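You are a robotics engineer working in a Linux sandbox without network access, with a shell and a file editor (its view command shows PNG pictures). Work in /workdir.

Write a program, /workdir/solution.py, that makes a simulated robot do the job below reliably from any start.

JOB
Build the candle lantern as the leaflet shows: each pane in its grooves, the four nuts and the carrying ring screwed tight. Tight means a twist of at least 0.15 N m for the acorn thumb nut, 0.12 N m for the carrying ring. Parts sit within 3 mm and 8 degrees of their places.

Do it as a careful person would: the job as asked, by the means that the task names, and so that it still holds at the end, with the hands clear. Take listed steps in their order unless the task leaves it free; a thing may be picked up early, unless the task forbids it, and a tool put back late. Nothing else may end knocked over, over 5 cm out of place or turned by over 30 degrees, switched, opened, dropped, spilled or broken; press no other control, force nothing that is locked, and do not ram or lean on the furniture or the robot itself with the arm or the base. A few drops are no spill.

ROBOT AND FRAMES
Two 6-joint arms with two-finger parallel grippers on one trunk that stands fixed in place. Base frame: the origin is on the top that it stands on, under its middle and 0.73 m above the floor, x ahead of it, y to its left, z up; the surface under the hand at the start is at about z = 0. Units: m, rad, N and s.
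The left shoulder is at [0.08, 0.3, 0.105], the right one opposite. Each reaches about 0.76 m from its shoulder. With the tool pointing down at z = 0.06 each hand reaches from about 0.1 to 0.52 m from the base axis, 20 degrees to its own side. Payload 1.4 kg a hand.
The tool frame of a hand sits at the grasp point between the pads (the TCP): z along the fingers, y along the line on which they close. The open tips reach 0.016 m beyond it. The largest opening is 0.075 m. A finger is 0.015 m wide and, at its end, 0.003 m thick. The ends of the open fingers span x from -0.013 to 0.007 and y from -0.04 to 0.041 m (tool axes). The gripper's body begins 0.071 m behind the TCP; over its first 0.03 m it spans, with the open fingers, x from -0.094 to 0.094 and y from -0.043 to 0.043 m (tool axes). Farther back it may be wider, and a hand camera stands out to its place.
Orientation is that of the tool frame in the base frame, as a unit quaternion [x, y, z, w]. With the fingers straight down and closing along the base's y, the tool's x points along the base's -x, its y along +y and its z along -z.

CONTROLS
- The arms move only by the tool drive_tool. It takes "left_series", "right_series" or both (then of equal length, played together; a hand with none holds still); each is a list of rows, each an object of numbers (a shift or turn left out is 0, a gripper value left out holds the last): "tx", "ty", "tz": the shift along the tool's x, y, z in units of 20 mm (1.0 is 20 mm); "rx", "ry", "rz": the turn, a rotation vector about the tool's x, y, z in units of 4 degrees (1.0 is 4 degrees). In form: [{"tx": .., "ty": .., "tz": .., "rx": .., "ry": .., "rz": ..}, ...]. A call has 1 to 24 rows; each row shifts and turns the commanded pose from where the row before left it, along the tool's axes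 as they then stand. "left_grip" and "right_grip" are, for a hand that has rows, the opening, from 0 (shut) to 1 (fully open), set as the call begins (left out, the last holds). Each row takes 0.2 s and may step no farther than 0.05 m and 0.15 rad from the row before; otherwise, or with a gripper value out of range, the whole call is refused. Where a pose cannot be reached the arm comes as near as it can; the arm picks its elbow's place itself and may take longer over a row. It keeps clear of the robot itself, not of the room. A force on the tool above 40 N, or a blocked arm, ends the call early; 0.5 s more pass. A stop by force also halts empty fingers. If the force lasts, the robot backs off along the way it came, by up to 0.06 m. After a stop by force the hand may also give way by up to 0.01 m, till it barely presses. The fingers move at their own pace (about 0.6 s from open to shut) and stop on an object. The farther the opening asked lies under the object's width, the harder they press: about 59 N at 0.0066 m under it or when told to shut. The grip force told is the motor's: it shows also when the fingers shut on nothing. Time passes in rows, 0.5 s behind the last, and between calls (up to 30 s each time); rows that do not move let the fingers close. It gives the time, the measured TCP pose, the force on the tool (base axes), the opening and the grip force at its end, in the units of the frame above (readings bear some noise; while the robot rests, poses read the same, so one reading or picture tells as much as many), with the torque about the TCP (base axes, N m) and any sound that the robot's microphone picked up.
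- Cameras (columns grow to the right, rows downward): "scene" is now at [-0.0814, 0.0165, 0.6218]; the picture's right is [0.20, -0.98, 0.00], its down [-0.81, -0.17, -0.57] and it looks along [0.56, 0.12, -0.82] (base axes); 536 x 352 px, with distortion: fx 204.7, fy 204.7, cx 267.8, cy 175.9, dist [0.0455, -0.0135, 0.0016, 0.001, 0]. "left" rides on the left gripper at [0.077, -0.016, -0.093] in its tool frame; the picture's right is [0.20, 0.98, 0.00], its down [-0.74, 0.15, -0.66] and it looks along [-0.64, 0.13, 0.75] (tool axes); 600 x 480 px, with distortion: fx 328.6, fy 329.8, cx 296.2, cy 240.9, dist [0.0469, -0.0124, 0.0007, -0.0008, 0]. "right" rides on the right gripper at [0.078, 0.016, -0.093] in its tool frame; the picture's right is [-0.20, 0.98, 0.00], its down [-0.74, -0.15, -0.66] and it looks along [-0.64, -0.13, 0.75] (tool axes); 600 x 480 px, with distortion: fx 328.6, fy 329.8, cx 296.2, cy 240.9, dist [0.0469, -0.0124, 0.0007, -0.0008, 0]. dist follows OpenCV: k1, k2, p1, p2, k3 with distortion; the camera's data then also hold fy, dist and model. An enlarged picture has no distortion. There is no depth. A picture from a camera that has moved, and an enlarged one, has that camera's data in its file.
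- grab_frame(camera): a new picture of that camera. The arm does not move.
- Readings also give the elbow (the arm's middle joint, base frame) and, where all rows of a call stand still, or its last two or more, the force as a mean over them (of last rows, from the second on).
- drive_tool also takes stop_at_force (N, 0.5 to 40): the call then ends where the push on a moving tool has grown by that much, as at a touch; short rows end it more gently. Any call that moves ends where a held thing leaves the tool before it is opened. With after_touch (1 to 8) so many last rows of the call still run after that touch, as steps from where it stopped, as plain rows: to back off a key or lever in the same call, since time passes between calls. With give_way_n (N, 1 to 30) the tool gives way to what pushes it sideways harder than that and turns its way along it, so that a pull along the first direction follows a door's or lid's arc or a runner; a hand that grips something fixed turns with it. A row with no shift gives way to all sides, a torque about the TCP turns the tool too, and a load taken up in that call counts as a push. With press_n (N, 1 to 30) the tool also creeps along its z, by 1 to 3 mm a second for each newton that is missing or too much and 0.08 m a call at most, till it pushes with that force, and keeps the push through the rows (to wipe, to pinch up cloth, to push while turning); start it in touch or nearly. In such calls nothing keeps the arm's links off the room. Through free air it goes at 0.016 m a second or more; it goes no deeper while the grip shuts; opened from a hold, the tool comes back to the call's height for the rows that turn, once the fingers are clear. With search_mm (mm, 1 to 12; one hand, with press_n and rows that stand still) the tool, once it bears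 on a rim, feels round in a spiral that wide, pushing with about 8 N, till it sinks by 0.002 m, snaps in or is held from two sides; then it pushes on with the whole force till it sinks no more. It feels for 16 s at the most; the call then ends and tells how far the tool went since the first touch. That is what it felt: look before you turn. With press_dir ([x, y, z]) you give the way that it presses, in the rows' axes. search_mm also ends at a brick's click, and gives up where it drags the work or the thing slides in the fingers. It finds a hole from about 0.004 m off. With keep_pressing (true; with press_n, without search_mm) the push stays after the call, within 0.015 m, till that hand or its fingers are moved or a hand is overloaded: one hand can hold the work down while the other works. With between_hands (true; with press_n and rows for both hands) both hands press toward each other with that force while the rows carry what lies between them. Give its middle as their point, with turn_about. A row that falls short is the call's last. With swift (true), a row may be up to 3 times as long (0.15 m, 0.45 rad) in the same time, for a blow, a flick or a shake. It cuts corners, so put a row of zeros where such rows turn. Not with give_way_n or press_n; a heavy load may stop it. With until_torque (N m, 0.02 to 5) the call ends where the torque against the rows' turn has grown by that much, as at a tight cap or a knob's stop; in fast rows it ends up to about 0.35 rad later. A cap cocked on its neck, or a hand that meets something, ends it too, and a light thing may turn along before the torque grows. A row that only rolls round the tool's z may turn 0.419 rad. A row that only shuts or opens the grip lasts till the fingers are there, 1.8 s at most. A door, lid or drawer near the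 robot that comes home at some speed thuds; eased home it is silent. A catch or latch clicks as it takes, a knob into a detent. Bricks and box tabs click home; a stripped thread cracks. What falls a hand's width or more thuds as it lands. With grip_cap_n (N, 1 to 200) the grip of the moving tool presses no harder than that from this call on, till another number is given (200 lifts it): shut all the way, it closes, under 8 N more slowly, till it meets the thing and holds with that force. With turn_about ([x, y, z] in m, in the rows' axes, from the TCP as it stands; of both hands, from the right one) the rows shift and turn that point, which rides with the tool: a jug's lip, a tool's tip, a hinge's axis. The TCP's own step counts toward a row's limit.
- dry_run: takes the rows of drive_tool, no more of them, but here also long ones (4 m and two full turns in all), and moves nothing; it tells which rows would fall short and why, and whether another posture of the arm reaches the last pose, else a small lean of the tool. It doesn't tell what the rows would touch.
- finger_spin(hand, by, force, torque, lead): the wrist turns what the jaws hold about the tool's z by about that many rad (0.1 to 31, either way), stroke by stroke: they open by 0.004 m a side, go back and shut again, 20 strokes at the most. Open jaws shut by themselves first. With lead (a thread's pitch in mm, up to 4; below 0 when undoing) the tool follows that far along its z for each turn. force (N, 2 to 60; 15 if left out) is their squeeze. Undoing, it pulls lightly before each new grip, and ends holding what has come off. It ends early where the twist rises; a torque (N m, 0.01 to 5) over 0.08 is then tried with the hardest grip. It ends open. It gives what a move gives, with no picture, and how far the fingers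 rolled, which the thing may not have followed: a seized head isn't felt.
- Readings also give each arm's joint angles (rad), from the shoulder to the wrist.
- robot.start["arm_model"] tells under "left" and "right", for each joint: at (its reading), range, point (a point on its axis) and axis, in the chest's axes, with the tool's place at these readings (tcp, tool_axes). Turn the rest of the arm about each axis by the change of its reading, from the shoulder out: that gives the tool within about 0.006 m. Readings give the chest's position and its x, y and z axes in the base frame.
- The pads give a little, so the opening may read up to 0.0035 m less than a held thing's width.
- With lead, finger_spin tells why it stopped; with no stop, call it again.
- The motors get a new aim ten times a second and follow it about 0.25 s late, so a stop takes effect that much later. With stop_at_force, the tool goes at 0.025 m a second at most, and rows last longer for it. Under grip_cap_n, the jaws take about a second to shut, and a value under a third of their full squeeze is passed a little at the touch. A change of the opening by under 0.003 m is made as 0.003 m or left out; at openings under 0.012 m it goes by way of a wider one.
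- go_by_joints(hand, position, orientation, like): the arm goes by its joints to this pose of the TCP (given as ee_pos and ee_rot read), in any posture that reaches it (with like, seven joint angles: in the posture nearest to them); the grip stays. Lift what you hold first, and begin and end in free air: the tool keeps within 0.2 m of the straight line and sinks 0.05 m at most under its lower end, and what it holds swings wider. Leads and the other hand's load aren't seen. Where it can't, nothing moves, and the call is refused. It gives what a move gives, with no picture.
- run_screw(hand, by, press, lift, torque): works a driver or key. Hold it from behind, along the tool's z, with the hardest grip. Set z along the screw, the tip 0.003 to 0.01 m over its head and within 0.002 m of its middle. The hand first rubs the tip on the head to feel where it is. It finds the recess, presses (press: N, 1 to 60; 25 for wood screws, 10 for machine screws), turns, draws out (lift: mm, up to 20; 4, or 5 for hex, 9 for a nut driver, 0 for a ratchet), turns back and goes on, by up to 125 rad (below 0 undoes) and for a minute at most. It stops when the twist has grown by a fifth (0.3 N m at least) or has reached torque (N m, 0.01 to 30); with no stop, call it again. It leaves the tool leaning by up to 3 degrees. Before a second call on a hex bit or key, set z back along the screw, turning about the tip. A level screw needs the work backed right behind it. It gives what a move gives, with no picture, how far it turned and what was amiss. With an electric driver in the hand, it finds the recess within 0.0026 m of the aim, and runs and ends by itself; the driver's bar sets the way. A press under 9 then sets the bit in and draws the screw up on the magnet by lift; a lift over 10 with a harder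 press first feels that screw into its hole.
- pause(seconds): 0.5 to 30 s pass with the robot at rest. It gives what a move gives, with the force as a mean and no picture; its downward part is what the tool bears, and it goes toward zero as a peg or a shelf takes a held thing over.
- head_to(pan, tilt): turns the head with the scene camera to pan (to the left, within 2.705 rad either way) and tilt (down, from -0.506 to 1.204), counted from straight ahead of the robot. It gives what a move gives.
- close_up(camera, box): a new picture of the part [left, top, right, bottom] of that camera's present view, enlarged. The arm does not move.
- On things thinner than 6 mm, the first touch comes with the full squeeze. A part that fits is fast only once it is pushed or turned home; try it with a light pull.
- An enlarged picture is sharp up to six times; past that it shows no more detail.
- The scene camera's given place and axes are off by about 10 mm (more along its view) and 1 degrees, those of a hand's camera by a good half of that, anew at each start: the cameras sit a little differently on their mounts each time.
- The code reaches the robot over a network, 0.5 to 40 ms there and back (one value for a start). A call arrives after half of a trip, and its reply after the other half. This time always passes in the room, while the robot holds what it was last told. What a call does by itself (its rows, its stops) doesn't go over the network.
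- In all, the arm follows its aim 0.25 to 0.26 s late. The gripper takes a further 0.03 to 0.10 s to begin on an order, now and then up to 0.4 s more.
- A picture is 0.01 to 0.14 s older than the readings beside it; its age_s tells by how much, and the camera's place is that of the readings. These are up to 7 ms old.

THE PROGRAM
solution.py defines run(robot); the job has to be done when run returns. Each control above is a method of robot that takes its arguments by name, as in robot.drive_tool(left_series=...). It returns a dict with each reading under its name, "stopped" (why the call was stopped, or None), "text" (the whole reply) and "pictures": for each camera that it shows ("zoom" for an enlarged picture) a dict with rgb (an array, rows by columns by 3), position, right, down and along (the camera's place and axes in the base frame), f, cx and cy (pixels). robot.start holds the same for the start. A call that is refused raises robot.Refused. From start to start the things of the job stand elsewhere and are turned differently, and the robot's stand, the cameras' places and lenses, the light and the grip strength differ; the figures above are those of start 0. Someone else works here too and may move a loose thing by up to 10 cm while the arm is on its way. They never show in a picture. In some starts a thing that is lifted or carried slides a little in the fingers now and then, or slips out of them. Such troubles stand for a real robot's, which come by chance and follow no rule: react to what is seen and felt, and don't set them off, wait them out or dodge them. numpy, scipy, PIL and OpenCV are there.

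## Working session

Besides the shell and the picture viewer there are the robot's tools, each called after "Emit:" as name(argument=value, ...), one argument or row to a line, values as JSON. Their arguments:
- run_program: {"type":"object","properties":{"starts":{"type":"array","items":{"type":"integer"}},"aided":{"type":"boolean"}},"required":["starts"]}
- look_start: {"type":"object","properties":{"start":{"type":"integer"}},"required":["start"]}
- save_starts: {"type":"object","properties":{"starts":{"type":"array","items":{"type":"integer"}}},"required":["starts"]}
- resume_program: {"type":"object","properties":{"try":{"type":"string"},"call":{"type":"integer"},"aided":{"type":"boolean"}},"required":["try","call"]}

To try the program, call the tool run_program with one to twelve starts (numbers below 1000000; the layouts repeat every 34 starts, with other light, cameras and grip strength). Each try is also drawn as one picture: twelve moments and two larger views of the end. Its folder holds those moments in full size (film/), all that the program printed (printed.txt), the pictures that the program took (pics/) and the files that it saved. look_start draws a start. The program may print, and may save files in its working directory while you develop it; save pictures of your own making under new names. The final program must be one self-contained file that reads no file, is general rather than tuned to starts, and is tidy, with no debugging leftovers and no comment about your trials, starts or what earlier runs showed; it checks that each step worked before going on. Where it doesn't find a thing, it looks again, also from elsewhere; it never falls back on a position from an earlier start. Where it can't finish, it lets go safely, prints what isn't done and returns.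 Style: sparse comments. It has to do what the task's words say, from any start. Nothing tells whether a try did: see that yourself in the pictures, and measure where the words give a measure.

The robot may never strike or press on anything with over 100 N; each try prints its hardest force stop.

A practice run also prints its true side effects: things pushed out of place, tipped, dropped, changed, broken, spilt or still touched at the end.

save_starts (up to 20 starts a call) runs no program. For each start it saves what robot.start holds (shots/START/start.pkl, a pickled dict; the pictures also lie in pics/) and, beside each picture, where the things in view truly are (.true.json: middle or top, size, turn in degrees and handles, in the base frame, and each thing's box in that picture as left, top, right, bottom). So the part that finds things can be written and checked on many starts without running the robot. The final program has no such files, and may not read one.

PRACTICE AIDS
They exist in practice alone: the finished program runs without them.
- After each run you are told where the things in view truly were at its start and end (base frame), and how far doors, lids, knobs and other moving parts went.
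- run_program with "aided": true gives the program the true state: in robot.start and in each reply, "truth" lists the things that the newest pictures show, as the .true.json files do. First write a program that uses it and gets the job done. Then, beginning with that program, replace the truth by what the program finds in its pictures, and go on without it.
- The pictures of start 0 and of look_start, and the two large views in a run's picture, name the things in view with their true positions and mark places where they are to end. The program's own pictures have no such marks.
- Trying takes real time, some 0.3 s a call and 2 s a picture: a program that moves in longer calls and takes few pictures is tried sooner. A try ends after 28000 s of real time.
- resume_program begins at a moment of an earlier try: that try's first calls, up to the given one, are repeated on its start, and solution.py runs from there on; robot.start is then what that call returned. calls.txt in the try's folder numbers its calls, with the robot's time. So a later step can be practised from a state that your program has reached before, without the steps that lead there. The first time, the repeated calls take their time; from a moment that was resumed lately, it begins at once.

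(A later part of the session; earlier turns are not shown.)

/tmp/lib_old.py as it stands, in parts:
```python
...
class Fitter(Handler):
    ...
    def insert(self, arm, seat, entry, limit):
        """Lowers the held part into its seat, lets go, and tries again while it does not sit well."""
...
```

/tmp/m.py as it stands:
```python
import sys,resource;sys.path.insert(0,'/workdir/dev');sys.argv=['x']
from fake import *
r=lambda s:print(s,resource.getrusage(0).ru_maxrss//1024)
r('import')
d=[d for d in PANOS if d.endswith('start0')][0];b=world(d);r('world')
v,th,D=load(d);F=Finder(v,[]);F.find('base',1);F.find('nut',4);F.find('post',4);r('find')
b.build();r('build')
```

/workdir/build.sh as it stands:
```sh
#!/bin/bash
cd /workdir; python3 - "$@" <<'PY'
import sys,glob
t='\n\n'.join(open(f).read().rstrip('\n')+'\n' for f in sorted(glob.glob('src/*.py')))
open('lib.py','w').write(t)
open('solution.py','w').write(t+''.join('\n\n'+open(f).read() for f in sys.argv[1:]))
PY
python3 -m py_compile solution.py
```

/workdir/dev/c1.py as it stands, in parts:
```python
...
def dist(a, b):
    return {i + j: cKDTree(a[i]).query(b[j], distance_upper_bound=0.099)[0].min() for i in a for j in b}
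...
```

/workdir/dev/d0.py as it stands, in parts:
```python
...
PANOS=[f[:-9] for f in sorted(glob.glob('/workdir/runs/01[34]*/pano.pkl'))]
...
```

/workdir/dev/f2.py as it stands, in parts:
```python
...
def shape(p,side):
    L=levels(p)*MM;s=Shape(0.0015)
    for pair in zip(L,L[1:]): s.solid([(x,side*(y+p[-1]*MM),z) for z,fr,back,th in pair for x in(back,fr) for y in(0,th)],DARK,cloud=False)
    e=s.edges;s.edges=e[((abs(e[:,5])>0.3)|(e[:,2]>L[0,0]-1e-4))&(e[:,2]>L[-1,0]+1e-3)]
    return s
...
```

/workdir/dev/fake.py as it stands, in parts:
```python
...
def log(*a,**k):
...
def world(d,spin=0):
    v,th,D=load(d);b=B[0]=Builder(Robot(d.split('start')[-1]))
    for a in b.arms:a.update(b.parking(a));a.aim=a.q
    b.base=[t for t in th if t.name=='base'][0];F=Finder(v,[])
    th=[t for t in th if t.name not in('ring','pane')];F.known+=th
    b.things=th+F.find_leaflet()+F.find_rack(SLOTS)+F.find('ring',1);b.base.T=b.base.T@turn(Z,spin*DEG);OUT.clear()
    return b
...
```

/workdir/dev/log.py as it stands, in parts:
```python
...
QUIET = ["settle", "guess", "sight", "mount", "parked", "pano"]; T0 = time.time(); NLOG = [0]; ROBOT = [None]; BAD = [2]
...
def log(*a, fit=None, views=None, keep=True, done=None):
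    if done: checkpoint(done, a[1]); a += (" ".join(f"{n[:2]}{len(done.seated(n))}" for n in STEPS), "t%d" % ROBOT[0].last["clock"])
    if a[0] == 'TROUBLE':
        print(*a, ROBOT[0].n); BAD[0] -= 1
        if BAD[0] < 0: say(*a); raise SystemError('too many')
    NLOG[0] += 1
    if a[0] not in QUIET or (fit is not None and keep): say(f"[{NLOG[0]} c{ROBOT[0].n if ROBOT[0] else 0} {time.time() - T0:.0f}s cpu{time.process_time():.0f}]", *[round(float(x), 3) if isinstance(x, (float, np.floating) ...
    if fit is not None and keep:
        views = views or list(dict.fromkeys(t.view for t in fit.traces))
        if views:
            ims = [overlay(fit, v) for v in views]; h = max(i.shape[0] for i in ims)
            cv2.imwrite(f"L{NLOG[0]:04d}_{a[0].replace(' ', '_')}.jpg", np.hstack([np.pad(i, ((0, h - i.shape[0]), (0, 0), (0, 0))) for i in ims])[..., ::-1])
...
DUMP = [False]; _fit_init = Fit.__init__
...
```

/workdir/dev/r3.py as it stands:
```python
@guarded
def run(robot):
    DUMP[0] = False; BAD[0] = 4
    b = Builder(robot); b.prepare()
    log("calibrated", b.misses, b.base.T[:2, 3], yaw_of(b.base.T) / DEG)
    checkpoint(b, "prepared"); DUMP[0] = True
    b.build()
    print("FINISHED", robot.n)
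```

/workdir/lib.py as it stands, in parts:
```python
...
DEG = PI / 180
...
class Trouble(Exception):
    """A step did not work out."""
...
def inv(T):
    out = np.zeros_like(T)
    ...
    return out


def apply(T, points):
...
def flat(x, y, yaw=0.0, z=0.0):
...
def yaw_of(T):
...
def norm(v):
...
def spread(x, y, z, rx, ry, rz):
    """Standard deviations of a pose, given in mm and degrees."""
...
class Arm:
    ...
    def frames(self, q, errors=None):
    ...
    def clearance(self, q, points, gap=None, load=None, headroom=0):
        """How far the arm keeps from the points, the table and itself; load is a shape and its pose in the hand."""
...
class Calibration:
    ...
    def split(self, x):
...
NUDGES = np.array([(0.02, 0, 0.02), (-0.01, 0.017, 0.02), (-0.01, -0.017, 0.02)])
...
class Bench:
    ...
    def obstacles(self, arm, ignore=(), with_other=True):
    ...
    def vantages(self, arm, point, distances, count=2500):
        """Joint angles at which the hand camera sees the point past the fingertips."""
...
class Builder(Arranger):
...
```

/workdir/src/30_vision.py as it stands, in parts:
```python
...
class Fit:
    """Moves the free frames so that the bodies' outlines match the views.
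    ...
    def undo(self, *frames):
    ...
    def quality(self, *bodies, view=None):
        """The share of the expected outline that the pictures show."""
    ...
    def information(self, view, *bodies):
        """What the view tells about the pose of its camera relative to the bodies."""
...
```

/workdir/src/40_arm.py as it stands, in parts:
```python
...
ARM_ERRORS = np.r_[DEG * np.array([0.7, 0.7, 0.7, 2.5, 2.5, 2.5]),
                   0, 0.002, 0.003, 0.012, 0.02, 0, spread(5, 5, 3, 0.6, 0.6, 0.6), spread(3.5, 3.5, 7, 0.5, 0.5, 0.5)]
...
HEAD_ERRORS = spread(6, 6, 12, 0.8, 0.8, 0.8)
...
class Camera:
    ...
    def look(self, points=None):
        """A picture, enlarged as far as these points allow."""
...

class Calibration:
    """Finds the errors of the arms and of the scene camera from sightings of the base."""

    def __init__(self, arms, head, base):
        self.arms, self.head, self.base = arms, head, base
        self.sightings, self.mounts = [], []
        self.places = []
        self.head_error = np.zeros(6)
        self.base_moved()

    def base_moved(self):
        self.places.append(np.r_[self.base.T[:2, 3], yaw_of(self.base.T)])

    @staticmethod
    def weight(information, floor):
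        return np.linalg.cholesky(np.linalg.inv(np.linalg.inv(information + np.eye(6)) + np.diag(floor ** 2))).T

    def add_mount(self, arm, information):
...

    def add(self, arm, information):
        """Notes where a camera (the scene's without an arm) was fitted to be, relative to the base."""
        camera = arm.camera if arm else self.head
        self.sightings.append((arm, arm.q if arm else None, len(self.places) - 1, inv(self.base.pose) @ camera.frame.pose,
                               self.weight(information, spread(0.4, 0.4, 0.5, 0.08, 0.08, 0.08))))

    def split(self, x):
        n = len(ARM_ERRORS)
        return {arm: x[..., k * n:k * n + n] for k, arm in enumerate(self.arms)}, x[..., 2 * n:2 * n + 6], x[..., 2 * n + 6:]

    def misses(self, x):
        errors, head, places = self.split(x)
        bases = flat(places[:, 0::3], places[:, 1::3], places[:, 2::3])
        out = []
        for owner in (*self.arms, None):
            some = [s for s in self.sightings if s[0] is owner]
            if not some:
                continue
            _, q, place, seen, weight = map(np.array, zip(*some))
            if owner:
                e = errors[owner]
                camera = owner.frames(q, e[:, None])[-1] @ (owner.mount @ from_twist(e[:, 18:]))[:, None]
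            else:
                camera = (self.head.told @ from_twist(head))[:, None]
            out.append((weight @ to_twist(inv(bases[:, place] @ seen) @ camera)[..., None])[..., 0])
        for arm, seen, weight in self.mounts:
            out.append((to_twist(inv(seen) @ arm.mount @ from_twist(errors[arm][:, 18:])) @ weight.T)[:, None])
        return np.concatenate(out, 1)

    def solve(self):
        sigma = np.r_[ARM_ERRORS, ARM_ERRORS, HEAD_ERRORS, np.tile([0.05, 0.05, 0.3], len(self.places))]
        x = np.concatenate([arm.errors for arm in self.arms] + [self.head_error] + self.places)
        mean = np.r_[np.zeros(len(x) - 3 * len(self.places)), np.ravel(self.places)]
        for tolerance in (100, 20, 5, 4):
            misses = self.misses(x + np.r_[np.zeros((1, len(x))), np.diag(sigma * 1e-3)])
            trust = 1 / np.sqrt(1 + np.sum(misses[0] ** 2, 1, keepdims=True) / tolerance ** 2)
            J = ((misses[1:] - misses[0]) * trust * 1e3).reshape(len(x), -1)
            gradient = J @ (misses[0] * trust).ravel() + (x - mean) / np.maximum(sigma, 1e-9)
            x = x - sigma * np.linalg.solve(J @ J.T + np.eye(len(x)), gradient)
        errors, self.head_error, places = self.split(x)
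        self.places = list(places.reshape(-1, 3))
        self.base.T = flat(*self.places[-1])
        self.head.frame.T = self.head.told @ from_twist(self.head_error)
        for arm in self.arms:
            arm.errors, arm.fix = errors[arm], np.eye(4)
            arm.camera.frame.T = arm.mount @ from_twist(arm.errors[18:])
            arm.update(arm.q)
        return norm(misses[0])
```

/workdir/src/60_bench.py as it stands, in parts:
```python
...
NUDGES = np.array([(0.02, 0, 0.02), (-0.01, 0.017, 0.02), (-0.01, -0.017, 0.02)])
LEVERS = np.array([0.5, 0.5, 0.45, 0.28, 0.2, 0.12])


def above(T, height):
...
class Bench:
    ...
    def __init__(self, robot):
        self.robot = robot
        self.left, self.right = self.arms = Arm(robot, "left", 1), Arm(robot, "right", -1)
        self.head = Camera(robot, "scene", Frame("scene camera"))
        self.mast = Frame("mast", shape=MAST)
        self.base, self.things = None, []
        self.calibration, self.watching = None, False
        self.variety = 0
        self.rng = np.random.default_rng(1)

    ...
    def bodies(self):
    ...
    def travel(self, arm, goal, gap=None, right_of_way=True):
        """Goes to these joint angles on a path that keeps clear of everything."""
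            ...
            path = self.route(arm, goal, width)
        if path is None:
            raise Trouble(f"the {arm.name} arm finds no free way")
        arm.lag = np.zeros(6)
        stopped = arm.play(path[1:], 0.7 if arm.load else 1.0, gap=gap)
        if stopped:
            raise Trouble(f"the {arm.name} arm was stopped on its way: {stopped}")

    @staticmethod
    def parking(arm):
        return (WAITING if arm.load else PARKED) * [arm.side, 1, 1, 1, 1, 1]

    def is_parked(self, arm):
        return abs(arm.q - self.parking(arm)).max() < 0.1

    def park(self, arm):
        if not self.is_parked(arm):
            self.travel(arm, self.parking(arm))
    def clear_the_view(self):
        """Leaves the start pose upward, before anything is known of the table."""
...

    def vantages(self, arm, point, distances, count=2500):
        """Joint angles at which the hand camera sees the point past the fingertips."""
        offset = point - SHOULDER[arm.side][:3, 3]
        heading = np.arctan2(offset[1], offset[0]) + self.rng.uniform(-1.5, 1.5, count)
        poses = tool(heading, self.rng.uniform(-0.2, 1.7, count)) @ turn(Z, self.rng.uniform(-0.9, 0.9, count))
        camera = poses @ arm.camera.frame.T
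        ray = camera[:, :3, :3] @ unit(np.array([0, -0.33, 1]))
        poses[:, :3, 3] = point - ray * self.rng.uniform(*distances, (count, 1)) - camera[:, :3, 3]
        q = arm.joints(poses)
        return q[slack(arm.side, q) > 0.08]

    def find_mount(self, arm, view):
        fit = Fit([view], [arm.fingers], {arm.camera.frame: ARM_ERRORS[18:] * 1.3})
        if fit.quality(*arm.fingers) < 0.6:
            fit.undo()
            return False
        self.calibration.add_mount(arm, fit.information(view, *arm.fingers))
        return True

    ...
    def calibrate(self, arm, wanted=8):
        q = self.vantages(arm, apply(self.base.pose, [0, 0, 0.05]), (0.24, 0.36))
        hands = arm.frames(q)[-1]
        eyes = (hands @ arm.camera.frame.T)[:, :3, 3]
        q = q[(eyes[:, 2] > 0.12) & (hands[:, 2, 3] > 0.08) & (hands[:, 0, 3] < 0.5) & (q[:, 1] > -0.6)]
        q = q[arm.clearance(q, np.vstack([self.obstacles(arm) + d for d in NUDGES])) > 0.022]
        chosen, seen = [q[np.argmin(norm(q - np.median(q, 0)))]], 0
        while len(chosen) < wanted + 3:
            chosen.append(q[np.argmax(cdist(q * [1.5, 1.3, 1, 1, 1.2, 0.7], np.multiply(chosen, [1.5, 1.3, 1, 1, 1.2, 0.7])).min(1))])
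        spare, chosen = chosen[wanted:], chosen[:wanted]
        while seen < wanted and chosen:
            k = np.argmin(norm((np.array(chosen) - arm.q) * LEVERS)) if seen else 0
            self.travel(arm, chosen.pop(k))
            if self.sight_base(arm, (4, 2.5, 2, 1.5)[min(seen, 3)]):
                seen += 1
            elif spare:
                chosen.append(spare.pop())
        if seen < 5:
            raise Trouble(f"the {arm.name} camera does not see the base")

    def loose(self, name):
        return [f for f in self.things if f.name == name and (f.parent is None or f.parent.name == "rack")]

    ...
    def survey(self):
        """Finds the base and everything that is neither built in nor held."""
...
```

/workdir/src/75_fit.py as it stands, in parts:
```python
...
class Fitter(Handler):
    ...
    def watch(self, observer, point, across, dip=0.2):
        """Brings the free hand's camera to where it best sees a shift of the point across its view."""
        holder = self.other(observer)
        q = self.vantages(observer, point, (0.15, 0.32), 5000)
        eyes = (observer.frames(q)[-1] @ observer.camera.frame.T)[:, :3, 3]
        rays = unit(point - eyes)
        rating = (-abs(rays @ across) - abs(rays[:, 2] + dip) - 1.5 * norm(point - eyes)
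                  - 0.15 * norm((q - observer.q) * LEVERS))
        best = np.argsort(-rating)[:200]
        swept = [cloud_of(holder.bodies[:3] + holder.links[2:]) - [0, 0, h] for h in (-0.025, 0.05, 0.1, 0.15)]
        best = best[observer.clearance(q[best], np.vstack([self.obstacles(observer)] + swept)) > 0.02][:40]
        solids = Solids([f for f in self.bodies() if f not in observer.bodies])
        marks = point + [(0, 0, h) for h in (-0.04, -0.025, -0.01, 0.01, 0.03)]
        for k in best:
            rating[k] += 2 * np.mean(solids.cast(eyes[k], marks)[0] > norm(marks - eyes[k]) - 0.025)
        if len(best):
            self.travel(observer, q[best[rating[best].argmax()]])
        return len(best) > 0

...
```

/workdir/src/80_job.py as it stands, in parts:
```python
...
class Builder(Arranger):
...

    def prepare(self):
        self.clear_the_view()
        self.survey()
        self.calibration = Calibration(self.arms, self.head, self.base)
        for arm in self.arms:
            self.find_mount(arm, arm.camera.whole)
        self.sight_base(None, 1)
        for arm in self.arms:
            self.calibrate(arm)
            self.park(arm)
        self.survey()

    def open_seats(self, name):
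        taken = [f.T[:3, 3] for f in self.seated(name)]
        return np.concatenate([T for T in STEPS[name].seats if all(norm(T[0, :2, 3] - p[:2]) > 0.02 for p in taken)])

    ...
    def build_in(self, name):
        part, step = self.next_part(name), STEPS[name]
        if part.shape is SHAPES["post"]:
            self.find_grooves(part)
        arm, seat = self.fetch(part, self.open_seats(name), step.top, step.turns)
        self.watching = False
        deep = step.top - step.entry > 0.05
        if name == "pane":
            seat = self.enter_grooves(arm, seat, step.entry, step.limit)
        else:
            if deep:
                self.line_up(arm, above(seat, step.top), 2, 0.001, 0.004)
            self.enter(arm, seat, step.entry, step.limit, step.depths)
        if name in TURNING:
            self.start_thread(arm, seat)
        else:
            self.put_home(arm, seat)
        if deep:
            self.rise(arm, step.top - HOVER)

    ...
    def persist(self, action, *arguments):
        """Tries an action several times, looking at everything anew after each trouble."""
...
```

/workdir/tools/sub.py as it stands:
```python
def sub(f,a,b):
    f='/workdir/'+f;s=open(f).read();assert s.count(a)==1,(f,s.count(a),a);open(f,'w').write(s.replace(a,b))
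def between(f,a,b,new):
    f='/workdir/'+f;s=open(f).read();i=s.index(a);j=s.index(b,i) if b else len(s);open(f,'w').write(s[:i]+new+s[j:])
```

```bash
cd /workdir && sed -i 's/, "t%d" % ROBOT\[0\].last\["clock"\])/,)/' dev/log.py && cat > dev/g3.py <<'E'
from fake import *
for d in PANOS:
    n=d.split('start')[-1];b=world(d);out=[]
    for arm in b.arms:
      for dist in((.24,.36),(.2,.45)):
        q=b.vantages(arm,apply(b.base.pose,[0,0,.05]),dist);hands=arm.frames(q)[-1];eyes=(hands@arm.camera.frame.T)[:,:3,3]
        k=[len(q)];q=q[(eyes[:,2]>.12)&(hands[:,2,3]>.08)&(hands[:,0,3]<.5)];k+=[len(q)];q=q[q[:,1]>-.6];k+=[len(q)]
        q=q[arm.clearance(q,np.vstack([b.obstacles(arm)+d for d in NUDGES]))>.022];k+=[len(q)];out+=[k,q.std(0).round(1) if len(q) and arm.side<0 and dist[0]==.2 else '']
    print(n,*out)
E
python3 dev/g3.py
```

```text
11 [811, 370, 370, 233]  [724, 371, 367, 206]  [602, 469, 423, 151]  [466, 351, 321, 80] [0.5 0.2 0.2 0.2 0.5 1. ]
14 [193, 185, 134, 1]  [251, 233, 212, 1]  [616, 472, 430, 81]  [484, 358, 330, 47] [0.2 0.2 0.2 0.2 0.2 0.6]
3 [806, 486, 475, 185]  [714, 452, 432, 127]  [255, 239, 184, 13]  [269, 234, 201, 5] [0.5 0.1 0.1 0.  0.5 0.8]
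5 [787, 488, 474, 183]  [714, 457, 434, 122]  [302, 272, 214, 24]  [291, 250, 220, 10] [0.5 0.1 0.1 0.1 0.4 0.9]
0 [219, 209, 150, 7]  [268, 246, 222, 2]  [805, 517, 498, 76]  [670, 418, 399, 59] [0.2 0.2 0.2 0.1 0.2 0.6]
10 [582, 444, 405, 116]  [508, 398, 366, 71]  [595, 467, 417, 104]  [456, 346, 317, 50] [0.3 0.2 0.2 0.1 0.3 0.7]
13 [817, 453, 448, 187]  [724, 430, 417, 152]  [331, 296, 240, 31]  [311, 267, 232, 9] [0.4 0.1 0.1 0.1 0.4 0.9]
16 [566, 435, 396, 71]  [491, 389, 360, 47]  [262, 245, 190, 7]  [271, 236, 204, 2] [0.1 0.1 0.  0.  0.1 0.3]
17 [649, 473, 444, 90]  [556, 423, 386, 49]  [119, 119, 95, 0]  [176, 166, 145, 0] 
18 [358, 308, 259, 46]  [363, 316, 280, 25]  [815, 516, 498, 167]  [686, 421, 401, 110] [0.3 0.2 0.3 0.3 0.3 0.7]
2 [560, 432, 394, 126]  [489, 389, 358, 72]  [749, 518, 484, 126]  [605, 408, 377, 86] [0.3 0.2 0.2 0.2 0.4 0.8]
4 [814, 464, 460, 191]  [733, 440, 425, 150]  [340, 303, 247, 31]  [314, 268, 232, 10] [0.4 0.1 0.1 0.1 0.3 0.8]
7 [822, 454, 449, 161]  [726, 430, 417, 121]  [85, 85, 60, 0]  [153, 150, 131, 0] 
9 [786, 486, 472, 187]  [712, 451, 429, 142]  [433, 370, 317, 63]  [357, 296, 262, 25] [0.4 0.1 0.1 0.1 0.4 0.9]
```

```bash
cd /workdir && python3 - <<'E'
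import sys;sys.path.insert(0,'/workdir/tools')
from sub import *
B='src/60_bench.py'
sub(B,'def vantages(self, arm, point, distances, count=2500):','def vantages(self, arm, point, distances, roll, count=8000):')
sub(B,'self.rng.uniform(-0.9, 0.9, count))','self.rng.uniform(-roll, roll, count))')
sub(B,'(0.24, 0.36))','(0.23, 0.36), 2.2)')
sub('src/75_fit.py','(0.15, 0.32), 5000)','(0.15, 0.32), 0.9)')
E
./build.sh; cat > dev/g3.py <<'E'
from fake import *
for d in PANOS:
    n=d.split('start')[-1];b=world(d);out=[]
    for arm in b.arms:
        q=b.vantages(arm,apply(b.base.pose,[0,0,.05]),(.23,.36),2.2);hands=arm.frames(q)[-1];eyes=(hands@arm.camera.frame.T)[:,:3,3]
        k=[len(q)];q=q[(eyes[:,2]>.12)&(hands[:,2,3]>.08)&(hands[:,0,3]<.5)];k+=[len(q)];q=q[q[:,1]>-.6];k+=[len(q)]
        q=q[arm.clearance(q,np.vstack([b.obstacles(arm)+d for d in NUDGES]))>.022];k+=[len(q)];out+=[k,q.std(0).round(1) if len(q) else '']
    print(n,*out)
E
python3 dev/g3.py
```

```text
11 [2142, 1325, 1325, 633] [0.3 0.3 0.4 0.4 0.5 1.1] [1667, 1357, 1221, 350] [0.5 0.2 0.2 0.2 0.5 1. ]
14 [741, 604, 491, 9] [0.4 0.1 0.1 0.  0.3 1.1] [1724, 1391, 1263, 210] [0.3 0.2 0.3 0.2 0.3 1. ]
3 [2148, 1572, 1525, 510] [0.3 0.3 0.4 0.3 0.4 1. ] [913, 723, 607, 37] [0.4 0.1 0.1 0.1 0.3 1.1]
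5 [2117, 1580, 1519, 493] [0.3 0.2 0.4 0.3 0.4 1. ] [1034, 808, 691, 64] [0.4 0.1 0.1 0.1 0.3 1. ]
0 [832, 661, 542, 17] [0.4 0.1 0.1 0.  0.4 1.3] [2090, 1505, 1457, 217] [0.2 0.2 0.3 0.2 0.3 1.1]
10 [1705, 1432, 1281, 305] [0.4 0.2 0.2 0.1 0.4 1. ] [1652, 1345, 1204, 269] [0.4 0.2 0.2 0.2 0.4 1. ]
13 [2194, 1547, 1522, 540] [0.3 0.3 0.4 0.3 0.4 1. ] [1140, 894, 770, 73] [0.5 0.1 0.1 0.1 0.4 1.2]
16 [1658, 1387, 1242, 200] [0.3 0.2 0.2 0.2 0.3 1. ] [917, 739, 621, 25] [0.3 0.1 0.1 0.  0.3 0.9]
17 [1800, 1494, 1385, 245] [0.2 0.2 0.3 0.2 0.3 0.9] [463, 372, 275, 1] [0. 0. 0. 0. 0. 0.]
18 [1234, 998, 842, 131] [0.5 0.1 0.1 0.1 0.4 1. ] [2103, 1498, 1458, 422] [0.3 0.3 0.4 0.3 0.4 1. ]
2 [1651, 1377, 1227, 315] [0.5 0.2 0.2 0.1 0.5 1. ] [1962, 1503, 1411, 336] [0.3 0.2 0.3 0.2 0.4 1.1]
4 [2178, 1549, 1523, 541] [0.3 0.3 0.4 0.3 0.4 1. ] [1154, 905, 781, 69] [0.4 0.1 0.1 0.1 0.3 1.2]
7 [2195, 1541, 1518, 469] [0.3 0.3 0.4 0.4 0.4 1. ] [349, 269, 185, 0] 
9 [2115, 1575, 1515, 510] [0.3 0.3 0.3 0.3 0.4 1. ] [1323, 1063, 923, 150] [0.4 0.1 0.1 0.1 0.4 1.1]
```

```bash
cd /workdir && python3 - <<'E'
import sys;sys.path.insert(0,'/workdir/tools')
from sub import *
A='src/40_arm.py';B='src/60_bench.py'
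between(A,'class Calibration:','    @staticmethod\n    def weight','''class Calibration:
    """Finds the errors of the arms and of the scene camera from sightings of things that stand on the table."""

    def __init__(self, arms, head, targets):
        self.arms, self.head, self.targets = arms, head, targets
        self.sightings, self.mounts = [], []
        self.head_error = np.zeros(6)

''')
between(A,'    def add(self, arm, information):','    def split(','''    def add(self, arm, target, information):
        """Notes where a camera (the scene's without an arm) was fitted to be, relative to a target."""
        camera = arm.camera if arm else self.head
        self.sightings.append((arm, arm.q if arm else None, self.targets.index(target), inv(target.pose) @ camera.frame.pose,
                               self.weight(information, spread(0.4, 0.4, 0.5, 0.08, 0.08, 0.08))))

''')
sub(A,'bases = flat(','targets = flat(');sub(A,'inv(bases[:, place] @ seen)','inv(targets[:, place] @ seen)')
between(A,'        sigma = np.r_[ARM_ERRORS, ARM','        for tolerance','''        places = np.ravel([(*f.T[:2, 3], yaw_of(f.T)) for f in self.targets])
        sigma = np.r_[ARM_ERRORS, ARM_ERRORS, HEAD_ERRORS, np.tile([0.05, 0.05, 0.3], len(self.targets))]
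        x = np.concatenate([arm.errors for arm in self.arms] + [self.head_error, places])
        mean = np.r_[np.zeros(len(x) - len(places)), places]
''')
sub(A,'''        self.places = list(places.reshape(-1, 3))
        self.base.T = flat(*self.places[-1])
''','''        for target, place in zip(self.targets, places.reshape(-1, 3)):
            target.T = flat(*place)
''')
between(B,'    def find_mount(self','    def loose(self','''    def sight(self, calibration, arm, target, doubt):
        """Fits a picture of the target, taken with the arm's camera or else the scene's, and adds it to the calibration."""
        view = (arm.camera if arm else self.head).look(apply(target.pose, target.shape.corners))
        free = {arm.hand: doubt * spread(3, 3, 3, 0.8, 0.8, 0.8)} if arm else {self.head.frame: HEAD_ERRORS}
        fit = Fit([view], [[target]], free, self.bodies())
        good = fit.quality(target) > 0.55
        log("sight", arm and arm.name, target.name, fit.quality(target), fit.x, fit=fit, keep=not good)
        if good:
            calibration.add(arm, target, fit.information(view, target))
        fit.undo()
        if calibration.sightings:
            self.misses = calibration.solve()
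        return good

    def tour(self, arm, targets, count):
        """Very different postures from which the arm sees each of the targets, the most common one first."""
        points, stops = np.vstack([self.obstacles(arm) + d for d in NUDGES]), []
        for target, wanted in zip(targets, (count - count // 3, count)):
            q = self.vantages(arm, apply(target.pose, [0, 0, 0.04]), (0.23, 0.36), 1.5)
            hands = arm.frames(q)[-1]
            eyes = (hands @ arm.camera.frame.T)[:, :3, 3]
            q = q[(eyes[:, 2] > 0.12) & (hands[:, 2, 3] > 0.08) & (hands[:, 0, 3] < 0.5) & (q[:, 1] > -0.6)][:1500]
            q = q[arm.clearance(q, points) > 0.022]
            while len(q) and len(stops) < (wanted if len(targets) > 1 else count):
                apart = norm((q[:, None] - ([stop[0] for stop in stops] or np.median(q, 0))) * VARIETY).min(1)
                if stops and apart.max() < 0.5:
                    break
                stops.append((q[apart.argmax() if stops else apart.argmin()], target))
        return stops

    def calibrate(self):
        self.survey()
        targets = [self.base] + self.loose("roof")
        calibration = Calibration(self.arms, self.head, targets)
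        for target in targets:
            self.sight(calibration, None, target, 1)
        for arm in self.arms:
            fit = Fit([arm.camera.whole], [arm.fingers], {arm.camera.frame: ARM_ERRORS[18:] * 1.3})
            if fit.quality(*arm.fingers) > 0.6:
                calibration.add_mount(arm, fit.information(arm.camera.whole, *arm.fingers))
            else:
                fit.undo()
            stops, seen = self.tour(arm, targets, 9), 0
            while stops:
                q, target = stops.pop(np.argmin([norm((q - arm.q) * LEVERS) for q, _ in stops]) if seen else 0)
                self.travel(arm, q)
                seen += self.sight(calibration, arm, target, (4, 2.5, 2, 1.5)[min(seen, 3)])
            self.park(arm)
            if seen < 5:
                raise Trouble(f"the {arm.name} camera does not see the base")
        self.survey()

''')
sub(B,'        self.calibration, self.watching = None, False\n','        self.watching = False\n')
sub(B,'LEVERS = np.array([0.5, 0.5, 0.45, 0.28, 0.2, 0.12])\n','LEVERS = np.array([0.5, 0.5, 0.45, 0.28, 0.2, 0.12])\nVARIETY = np.array([1.5, 1.3, 1, 1, 1.2, 0.7])\n')
between('src/80_job.py','    def prepare(self):','    def open_seats','''    def prepare(self):
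        self.clear_the_view()
        self.persist(self.calibrate)

''')
E
./build.sh; cat > dev/g3.py <<'E'
from fake import *
for d in PANOS:
    n=d.split('start')[-1];b=world(d);out=[]
    for arm in b.arms:
        s=b.tour(arm,[b.base]+b.loose('roof'),9);out+=[''.join(t.name[0] for _,t in s),np.std([q for q,_ in s],0).round(1)]
    print(n,*out)
E
python3 dev/g3.py; sed -n '/^class Fit/,$p' src/30_vision.py
```

```text
11 bbbbbbrrr [0.4 0.4 0.7 0.6 0.6 1.3] bbbbbbrrr [0.6 0.5 0.6 0.4 0.6 1.3]
14 brrrrrrrr [0.5 0.3 0.3 0.2 0.5 1.1] bbbbbbrrr [0.4 0.4 0.4 0.3 0.5 0.9]
3 bbbbbbrrr [0.4 0.4 0.7 0.5 0.5 1.3] bbbbbbrrr [0.5 0.6 0.5 0.1 0.5 1.1]
5 bbbbbbrrr [0.4 0.4 0.7 0.5 0.5 1.4] bbbbbbrrr [0.5 0.5 0.5 0.1 0.5 1.1]
0 bbbbbbrrr [0.4 0.5 0.5 0.1 0.4 1. ] bbbbbbrrr [0.5 0.3 0.3 0.3 0.5 1.3]
10 bbbbbbrrr [0.5 0.4 0.5 0.1 0.5 1.1] bbbbbbrrr [0.5 0.4 0.4 0.3 0.4 1.1]
13 bbbbbbrrr [0.4 0.5 0.6 0.6 0.6 1.3] bbbbbbrrr [0.6 0.4 0.3 0.2 0.5 1.1]
16 bbbbbbrrr [0.5 0.1 0.3 0.3 0.5 1.2] bbbbbbrrr [0.4 0.5 0.5 0.  0.4 1.2]
17 bbbbbbrrr [0.3 0.5 0.6 0.4 0.4 1.3] rrrrrrrrr [0.5 0.3 0.2 0.2 0.5 1.3]
18 bbbbbbrrr [0.5 0.4 0.4 0.3 0.5 1.2] bbbbbbrrr [0.4 0.5 0.6 0.5 0.5 1.3]
2 bbbbbbrrr [0.5 0.4 0.5 0.4 0.5 1.3] bbbbbbrrr [0.4 0.4 0.5 0.4 0.5 1.2]
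4 bbbbbbrrr [0.4 0.5 0.6 0.5 0.6 1.4] bbbbbbrrr [0.5 0.4 0.4 0.2 0.5 1.3]
7 bbbbbbrrr [0.3 0.4 0.7 0.6 0.5 1.3] brrrrrrrr [0.5 0.3 0.3 0.1 0.5 1.2]
9 bbbbbbrrr [0.4 0.5 0.7 0.5 0.6 1.3] bbbbbbrrr [0.5 0.4 0.4 0.1 0.5 1.3]
class Fit:
    """Moves the free frames so that the bodies' outlines match the views.

    groups: lists of bodies that are searched for together; free: {frame: standard deviations};
    searches: how widely to search in each try, as long as the match is poor.
    """

    def __init__(self, views, groups, free, others=(), searches=(1, 1, 2.5, 0.5, 1.5, 0.5)):
        self.frames = list(free)
        self.sigmas = np.concatenate([free[f] for f in self.frames])
        self.before = [f.T for f in self.frames]
        self.x, self.traces = np.zeros(len(self.sigmas)), []
        results = []
        for k, scale in enumerate(searches):
            if k % 2 == 0:
                self.move(0 * self.x)
            self.descend(views, groups, others, scale, np.random.default_rng(k))
            qualities = [self.quality(*g) for g in groups]
            results.append((np.mean(qualities) - 0.002 * self.x @ self.x, self.x, self.traces, self.covariance))
            if min(qualities) > 0.84:
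                break
        _, x, self.traces, self.covariance = max(results, key=lambda result: result[0])
        self.move(x)

    def descend(self, views, groups, others, scale, rng):
        bodies = [b for g in groups for b in g]
        blockers = [f for f in others if f not in bodies]
        for round_, width in enumerate((4, 4, 3, 2.5, 2.5)):
            if round_ in (0, 2):
                solids = Solids(bodies + blockers, blockers)
                self.traces = [t for t in (Trace(v, b, solids) for v in views for b in bodies) if len(t.uv) > 3]
            middles = {}
            for view, group in itertools.product(views, groups) if round_ == 0 else ():
                some = [t for t in self.traces if t.view is view and t.body in group]
                if sum(len(t.uv) for t in some) > 12:
                    middles.update(zip(some, rough_offsets(some, self.frames, scale * self.sigmas, rng)))
            for t in self.traces:
                t.match(middles.get(t, 0), width)
            for tolerance in (30, 8, 3) if middles else (width, 2):
                self.solve(tolerance)

    def solve(self, tolerance):
        A, b = np.eye(len(self.x)), -self.x
        for t in self.traces:
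            J = t.jacobian(self.frames) * self.sigmas / t.sigma[:, None]
            weighted = J.T * t.weight(tolerance)
            A, b = A + weighted @ J, b + weighted @ t.miss()
        self.covariance = np.linalg.inv(A) * np.outer(self.sigmas, self.sigmas)
        self.move(self.x + np.linalg.solve(A, b))

    def move(self, x):
        self.x = x
        for f, T, twist in zip(self.frames, self.before, (x * self.sigmas).reshape(-1, 6)):
            f.T = T @ from_twist(twist)
        for t in self.traces:
            t.project()

    def undo(self, *frames):
        for f, T in zip(self.frames, self.before):
            if f in frames or not frames:
                f.T = T

    def quality(self, *bodies, view=None):
        """The share of the expected outline that the pictures show."""
        some = [t for t in self.traces if t.body in bodies and view in (None, t.view)]
        return sum(t.agreement().sum() for t in some) / (sum((t.agreement() | ~t.faint).sum() for t in some) + 4)

    def doubt(self, body, other, point):
        """The level direction in which a point of the body is least certain relative to the other, and by how much."""
        blocks = []
        for f in self.frames:
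            a = f.pose[:2, :3] * (body.under(f) - other.under(f))
            blocks.append(np.c_[a, np.cross(apply(inv(f.pose), point), a)])
        values, vectors = np.linalg.eigh(np.hstack(blocks) @ self.covariance @ np.hstack(blocks).T)
        return np.sqrt(values[1]), np.r_[vectors[:, 1], 0]

    def information(self, view, *bodies):
        """What the view tells about the pose of its camera relative to the bodies."""
        A = np.zeros((6, 6))
        for t in self.traces:
            if t.view is view and t.body in bodies:
                J = t.jacobian([view.frame]) / t.sigma[:, None]
                A += J.T * t.weight(2) @ J
        return A
```

```bash
cd /workdir && cat > dev/r4.py <<'E'
@guarded
def run(robot):
    DUMP[0] = False; BAD[0] = 1; QUIET.remove("sight")
    b = Builder(robot); b.prepare()
    log("calibrated", b.misses, b.base.T[:2, 3], yaw_of(b.base.T) / DEG, *[a.errors[:6] / DEG for a in b.arms])
    print(list(robot.last)[:30])
E
./build.sh dev/log.py dev/r4.py
```

```text
(no output)
```

Emit:
run_program(
  starts=[7,17],
)

```text
start 7: the program ran to its end; ended at 113 s after 64 calls; force stops 0; side effects: none; picture: runs/039_start7/film.png
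truly, at the start (base frame, m): lantern base middle [0.234, -0.159, 0.079], turned 168.0 degrees; candle socket middle [0.062, -0.139, 0.018], turned -51.0 degrees; wax candle middle [0.35, 0.239, 0.032], turned -173.0 degrees; grooved corner post middle [0.388, 0.009, 0.01], turned -124.0 degrees; amber pane middle [0.275, -0.514, 0.067], turned -89.0 degrees; grooved corner post middle [0.182, 0.032, 0.01], turned -73.0 degrees; amber pane middle [0.323, -0.512, 0.067], turned -89.0 degrees; grooved corner post middle [0.294, 0.165, 0.01], turned -100.0 degrees; amber pane middle [0.359, -0.512, 0.067], turned -89.0 degrees; grooved corner post middle [0.25, 0.246, 0.01], turned -124.0 degrees; amber pane middle [0.401, -0.511, 0.067], turned -89.0 degrees; lantern roof middle [0.415, -0.141, 0.037], turned -78.0 degrees; acorn thumb nut middle [0.14, -0.049, 0.015], turned -1.0 degrees; acorn thumb nut middle [0.251, -0.316, 0.015], turned -162.0 degrees; acorn thumb nut middle [0.359, -0.336, 0.015], turned 133.0 degrees; carrying ring middle [0.408, -0.273, 0.029], turned 32.0 degrees
truly, at the end (base frame, m): lantern base middle [0.234, -0.159, 0.079], turned 168.0 degrees; candle socket middle [0.062, -0.139, 0.018], turned -51.0 degrees; wax candle middle [0.35, 0.239, 0.032], turned -173.0 degrees; grooved corner post middle [0.388, 0.009, 0.01], turned -124.0 degrees; amber pane middle [0.275, -0.514, 0.067], turned -89.0 degrees; grooved corner post middle [0.182, 0.032, 0.01], turned -73.0 degrees; amber pane middle [0.323, -0.512, 0.067], turned -89.0 degrees; grooved corner post middle [0.294, 0.165, 0.01], turned -100.0 degrees; amber pane middle [0.359, -0.512, 0.067], turned -89.0 degrees; grooved corner post middle [0.25, 0.246, 0.01], turned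 -124.0 degrees; amber pane middle [0.401, -0.511, 0.067], turned -89.0 degrees; lantern roof middle [0.415, -0.141, 0.037], turned -78.0 degrees; acorn thumb nut middle [0.14, -0.049, 0.015], turned -1.0 degrees; acorn thumb nut middle [0.251, -0.316, 0.015], turned -162.0 degrees; acorn thumb nut middle [0.188, -0.378, 0.015], turned 88.0 degrees; acorn thumb nut middle [0.359, -0.336, 0.015], turned 133.0 degrees
['stopped', 'text', '2.23 times; it has an f, cx and cy of its own', 'pictures']

start 17: the program ran to its end; ended at 113 s after 64 calls; force stops 0; side effects: none; picture: runs/039_start17/film.png
truly, at the start (base frame, m): lantern base middle [0.144, -0.077, 0.079], turned -86.0 degrees; candle socket middle [0.14, -0.212, 0.018], turned -85.0 degrees; wax candle middle [0.336, -0.361, 0.032], turned -150.0 degrees; grooved corner post middle [0.305, 0.053, 0.01], turned -88.0 degrees; amber pane middle [0.385, -0.481, 0.067], turned -95.0 degrees; grooved corner post middle [0.466, 0.051, 0.01], turned -86.0 degrees; amber pane middle [0.432, -0.486, 0.067], turned -95.0 degrees; grooved corner post middle [0.424, 0.13, 0.01], turned -95.0 degrees; amber pane middle [0.468, -0.489, 0.067], turned -95.0 degrees; grooved corner post middle [0.285, 0.251, 0.01], turned -87.0 degrees; amber pane middle [0.51, -0.493, 0.067], turned -95.0 degrees; lantern roof middle [0.349, -0.145, 0.037], turned -90.0 degrees; acorn thumb nut middle [0.276, -0.347, 0.015], turned 70.0 degrees; acorn thumb nut middle [0.152, -0.565, 0.015], turned 59.0 degrees; acorn thumb nut middle [0.445, -0.052, 0.015], turned 171.0 degrees; acorn thumb nut middle [0.552, -0.319, 0.015], turned -179.0 degrees
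truly, at the end (base frame, m): lantern base middle [0.144, -0.077, 0.079], turned -86.0 degrees; candle socket middle [0.14, -0.212, 0.018], turned -85.0 degrees; wax candle middle [0.336, -0.361, 0.032], turned -150.0 degrees; grooved corner post middle [0.305, 0.053, 0.01], turned -88.0 degrees; amber pane middle [0.385, -0.481, 0.067], turned -95.0 degrees; grooved corner post middle [0.466, 0.051, 0.01], turned -86.0 degrees; amber pane middle [0.432, -0.486, 0.067], turned -95.0 degrees; grooved corner post middle [0.424, 0.13, 0.01], turned -95.0 degrees; amber pane middle [0.468, -0.489, 0.067], turned -95.0 degrees; grooved corner post middle [0.285, 0.251, 0.01], turned -87.0 degrees; amber pane middle [0.51, -0.493, 0.067], turned -95.0 degrees; lantern roof middle [0.396, -0.18, 0.037], turned -90.0 degrees; acorn thumb nut middle [0.276, -0.347, 0.015], turned 70.0 degrees; acorn thumb nut middle [0.152, -0.565, 0.015], turned 59.0 degrees; acorn thumb nut middle [0.445, -0.052, 0.015], turned 171.0 degrees; acorn thumb nut middle [0.552, -0.319, 0.015], turned -179.0 degrees
['stopped', 'text', '2.33 times; it has an f, cx and cy of its own', 'pictures']
```

```bash
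cd /workdir; cat runs/039_start7/log.txt runs/039_start17/log.txt | cut -c1-230 | sed 's/^\[[^]]*\]//'
```

```text
 survey {'roof': 1, 'pane': 4, 'post': 4, 'socket': 1, 'candle': 1, 'ring': 1, 'nut': 4}
 sight None base 0.903 [-0.2   0.06  0.01  0.09  0.13 -0.04]
 sight None roof 0.923 [-0.65 -1.95  0.33 -0.76 -0.25  0.05]
 sight left base 0.755 [ 0.77 -0.42 -0.12 -0.13  0.16  0.73]
 sight left base 0.808 [ 0.28  0.26 -0.11 -0.07 -0.08 -0.31]
 sight left roof 0.962 [ 0.22  0.13 -0.38 -0.11 -0.19 -0.09]
 sight left roof 0.975 [-0.07 -0.45  0.32  0.35  0.31  0.29]
 sight left base 0.901 [ 0.04  0.12  0.36 -0.14 -0.03  0.12]
 sight left roof 0.82 [ 0.33 -0.35 -0.01  0.35  0.33  0.21]
 sight left base 0.815 [ 0.21 -0.17 -0.03 -0.12  0.26 -0.06]
 sight left base 0.83 [-0.02  0.08  0.03  0.    0.09 -0.1 ]
 sight left base 0.844 [ 0.08 -0.23 -0.05  0.11  0.23 -0.07]
 sight right roof 0.969 [ 0.55  0.23  0.14 -0.11  0.83  0.69]
 sight right roof 0.908 [ 0.5  -0.09 -0.19  0.04 -0.4   0.16]
 sight right roof 0.936 [ 0.08  0.02  0.25 -0.44 -0.05  0.07]
 sight right roof 0.902 [-0.09 -0.18  0.13 -0.15 -0.12 -0.31]
 sight right roof 0.901 [ 0.11 -0.23 -0.32  0.41  0.03  0.12]
 sight right roof 0.927 [-0.09  0.14  0.    0.09 -0.17 -0.03]
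 sight right roof 0.967 [ 0.28 -0.14 -0.04  0.03  0.19  0.06]
 sight right roof 0.909 [ 0.13  0.13 -0.    0.04  0.14  0.08]
 sight right roof 0.969 [ 0.22  0.08  0.05  0.01  0.1  -0.25]
 survey {'roof': 1, 'pane': 4, 'post': 4, 'socket': 1, 'candle': 1, 'ring': 1, 'nut': 4}
 done calibrate so0 ca0 po0 pa0 ro0 nu0 ri0
 calibrated [5.24 1.85 1.78 0.97 1.81 2.53 1.82 1.   2.26 1.5  3.49 1.96 2.63 2.82 1.87 0.93 1.83 3.02 2.68 1.72 1.29 2.03] [ 0.23 -0.16] 77.222 [-0.07  0.51  0.58  0.15  0.79  2.35] [-0.42 -0.25  0.01  2.87  0.
 survey {'roof': 1, 'pane': 4, 'post': 4, 'socket': 1, 'candle': 1, 'ring': 1, 'nut': 3}
 sight None base 0.904 [-0.03  0.01  0.03  0.01  0.01 -0.01]
 sight None roof 0.948 [ 0.69  0.21 -0.03  0.25  0.02  0.06]
 sight left base 0.508 [ 1.94  0.53 -0.48 -0.34  0.93 -1.48]
 sight left base 0.644 [-0.49  1.87 -0.53 -1.44  0.64 -0.73]
 sight left roof 0.863 [ 0.27 -0.21  0.22 -0.59 -0.34 -0.13]
 sight left base 0.656 [-0.33  0.37 -0.23 -0.93 -0.14 -0.21]
 sight left base 0.642 [-0.11 -0.34 -0.19  0.32  0.56 -0.21]
 sight left base 0.819 [-0.08  0.15  0.61 -0.01  0.39  0.29]
 sight left base 0.586 [ 0.05  0.14  0.08  0.11 -0.15 -0.1 ]
 sight left roof 0.909 [ 0.69  0.13 -0.66  0.81 -0.65  0.26]
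 sight left roof 0.956 [ 0.02  0.1   0.05 -0.08  0.09  0.05]
 sight right roof 0.963 [ 0.62  0.06  0.2   0.02  0.95 -0.43]
 sight right roof 0.962 [ 0.03 -0.33 -0.29 -0.11 -0.04 -0.04]
 sight right roof 0.943 [-0.01 -0.06  0.14  0.1   0.01  0.05]
 sight right roof 0.943 [ 0.56 -0.19 -0.3   0.01 -0.12 -0.31]
 sight right roof 0.953 [ 0.05  0.27  0.14 -0.38  0.18 -0.02]
 sight right roof 0.941 [ 4.08  0.54  0.18 -0.12  0.05  0.38]
 sight right roof 0.11 [-1.9  -1.88 -0.19  0.1  -2.62  0.55]
 sight right roof 0.196 [ 1.92 -0.32  1.99  2.31  3.47 -0.69]
 sight right roof 0.22 [-2.48 -0.38 -0.99 -1.29 -2.74  1.37]
 survey {'roof': 1, 'pane': 4, 'post': 4, 'socket': 1, 'candle': 1, 'ring': 1, 'nut': 3}
 done calibrate so0 ca0 po0 pa0 ro0 nu0 ri0
 calibrated [ 3.93  2.94  1.8   2.23  5.55  1.18  4.11  0.94  1.53  2.38  3.59  4.49  5.79 28.32  0.86  0.81  2.69  3.55] [ 0.13 -0.08] 4.357 [ 0.01  0.91  0.42  4.36 -0.69  0.15] [ 0.11  0.09  0.35  2.37  0.49 
```

```bash
cd /workdir && ls runs/039_start17/ | tr '\n' ' '; f=($(ls runs/039_start17/L*sight*.jpg)); python3 tools/m.py /tmp/a.png 3 0.8 ${f[@]}; ls runs/039_start17/pics | tr '\n' ' ' | cut -c1-900
```

```text
L0032_sight.jpg L0047_sight.jpg L0048_sight.jpg L0049_sight.jpg calls.txt ck_64.pkl film film.png log.txt pics printed.txt solution.py 000_left.json 000_left.png 000_right.json 000_right.png 000_scene.json 000_scene.png 007_scene.json 007_scene.png 008_scene.json 008_scene.png 009_zoom.json 009_zoom.png 010_zoom.json 010_zoom.png 011_zoom.json 011_zoom.png 012_zoom.json 012_zoom.png 013_zoom.json 013_zoom.png 014_zoom.json 014_zoom.png 015_zoom.json 015_zoom.png 017_zoom.json 017_zoom.png 021_zoom.json 021_zoom.png 024_zoom.json 024_zoom.png 027_zoom.json 027_zoom.png 029_zoom.json 029_zoom.png 032_zoom.json 032_zoom.png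 034_zoom.json 034_zoom.png 037_zoom.json 037_zoom.png 041_zoom.json 041_zoom.png 043_zoom.json 043_zoom.png 050_zoom.json 050_zoom.png 052_zoom.json 052_zoom.png 055_zoom.json 055_zoom.png 057_zoom.json 057_zoom.png 060_zoom.json 060_zoom.png 062_zoom.json 062_zoom.png 065_zoom.json 065_zoom.png 067_zoom.json 067_zoom.png 070_zoom.json 070_zoom.png 074_scene.json 074_scene.png 075_zoom.json 075_zoom.png
```

View /tmp/a.png

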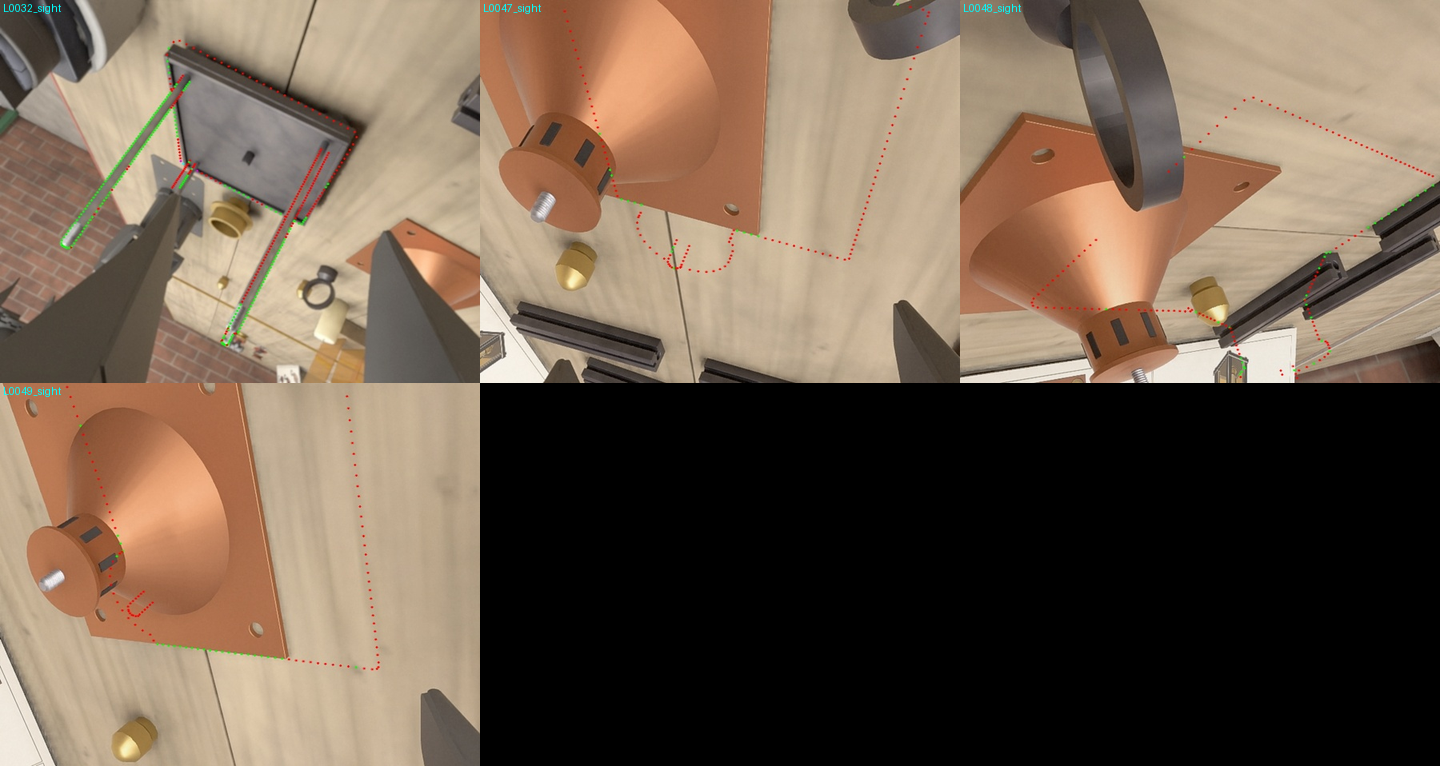

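```bash
cd /workdir && python3 - <<'E'
import sys;sys.path.insert(0,'/workdir/tools')
from sub import *
B='src/60_bench.py'
sub(B,'for target, wanted in zip(targets, (count - count // 3, count)):','for target, wanted in ((targets[-1], count // 3), (targets[0], count), (targets[-1], count)):')
sub(B,'len(stops) < (wanted if len(targets) > 1 else count):','len(stops) < wanted:')
E
./build.sh; python3 dev/g3.py | head -4 && ./build.sh dev/log.py dev/r3.py
```

```text
11 rrrbbbbbb [0.5 0.4 0.6 0.6 0.6 1.4] rrrbbbbbb [0.5 0.3 0.5 0.4 0.5 1.4]
14 rrrbbbbrr [0.5 0.4 0.3 0.1 0.5 1.1] rrrbbbbbb [0.4 0.2 0.3 0.3 0.5 1. ]
3 rrrbbbbbb [0.5 0.3 0.5 0.5 0.5 1.3] rrrbbbbbb [0.5 0.4 0.4 0.1 0.5 1.2]
5 rrrbbbbbb [0.4 0.4 0.6 0.6 0.5 1.3] rrrbbbbbb [0.6 0.4 0.3 0.1 0.5 1.3]
```

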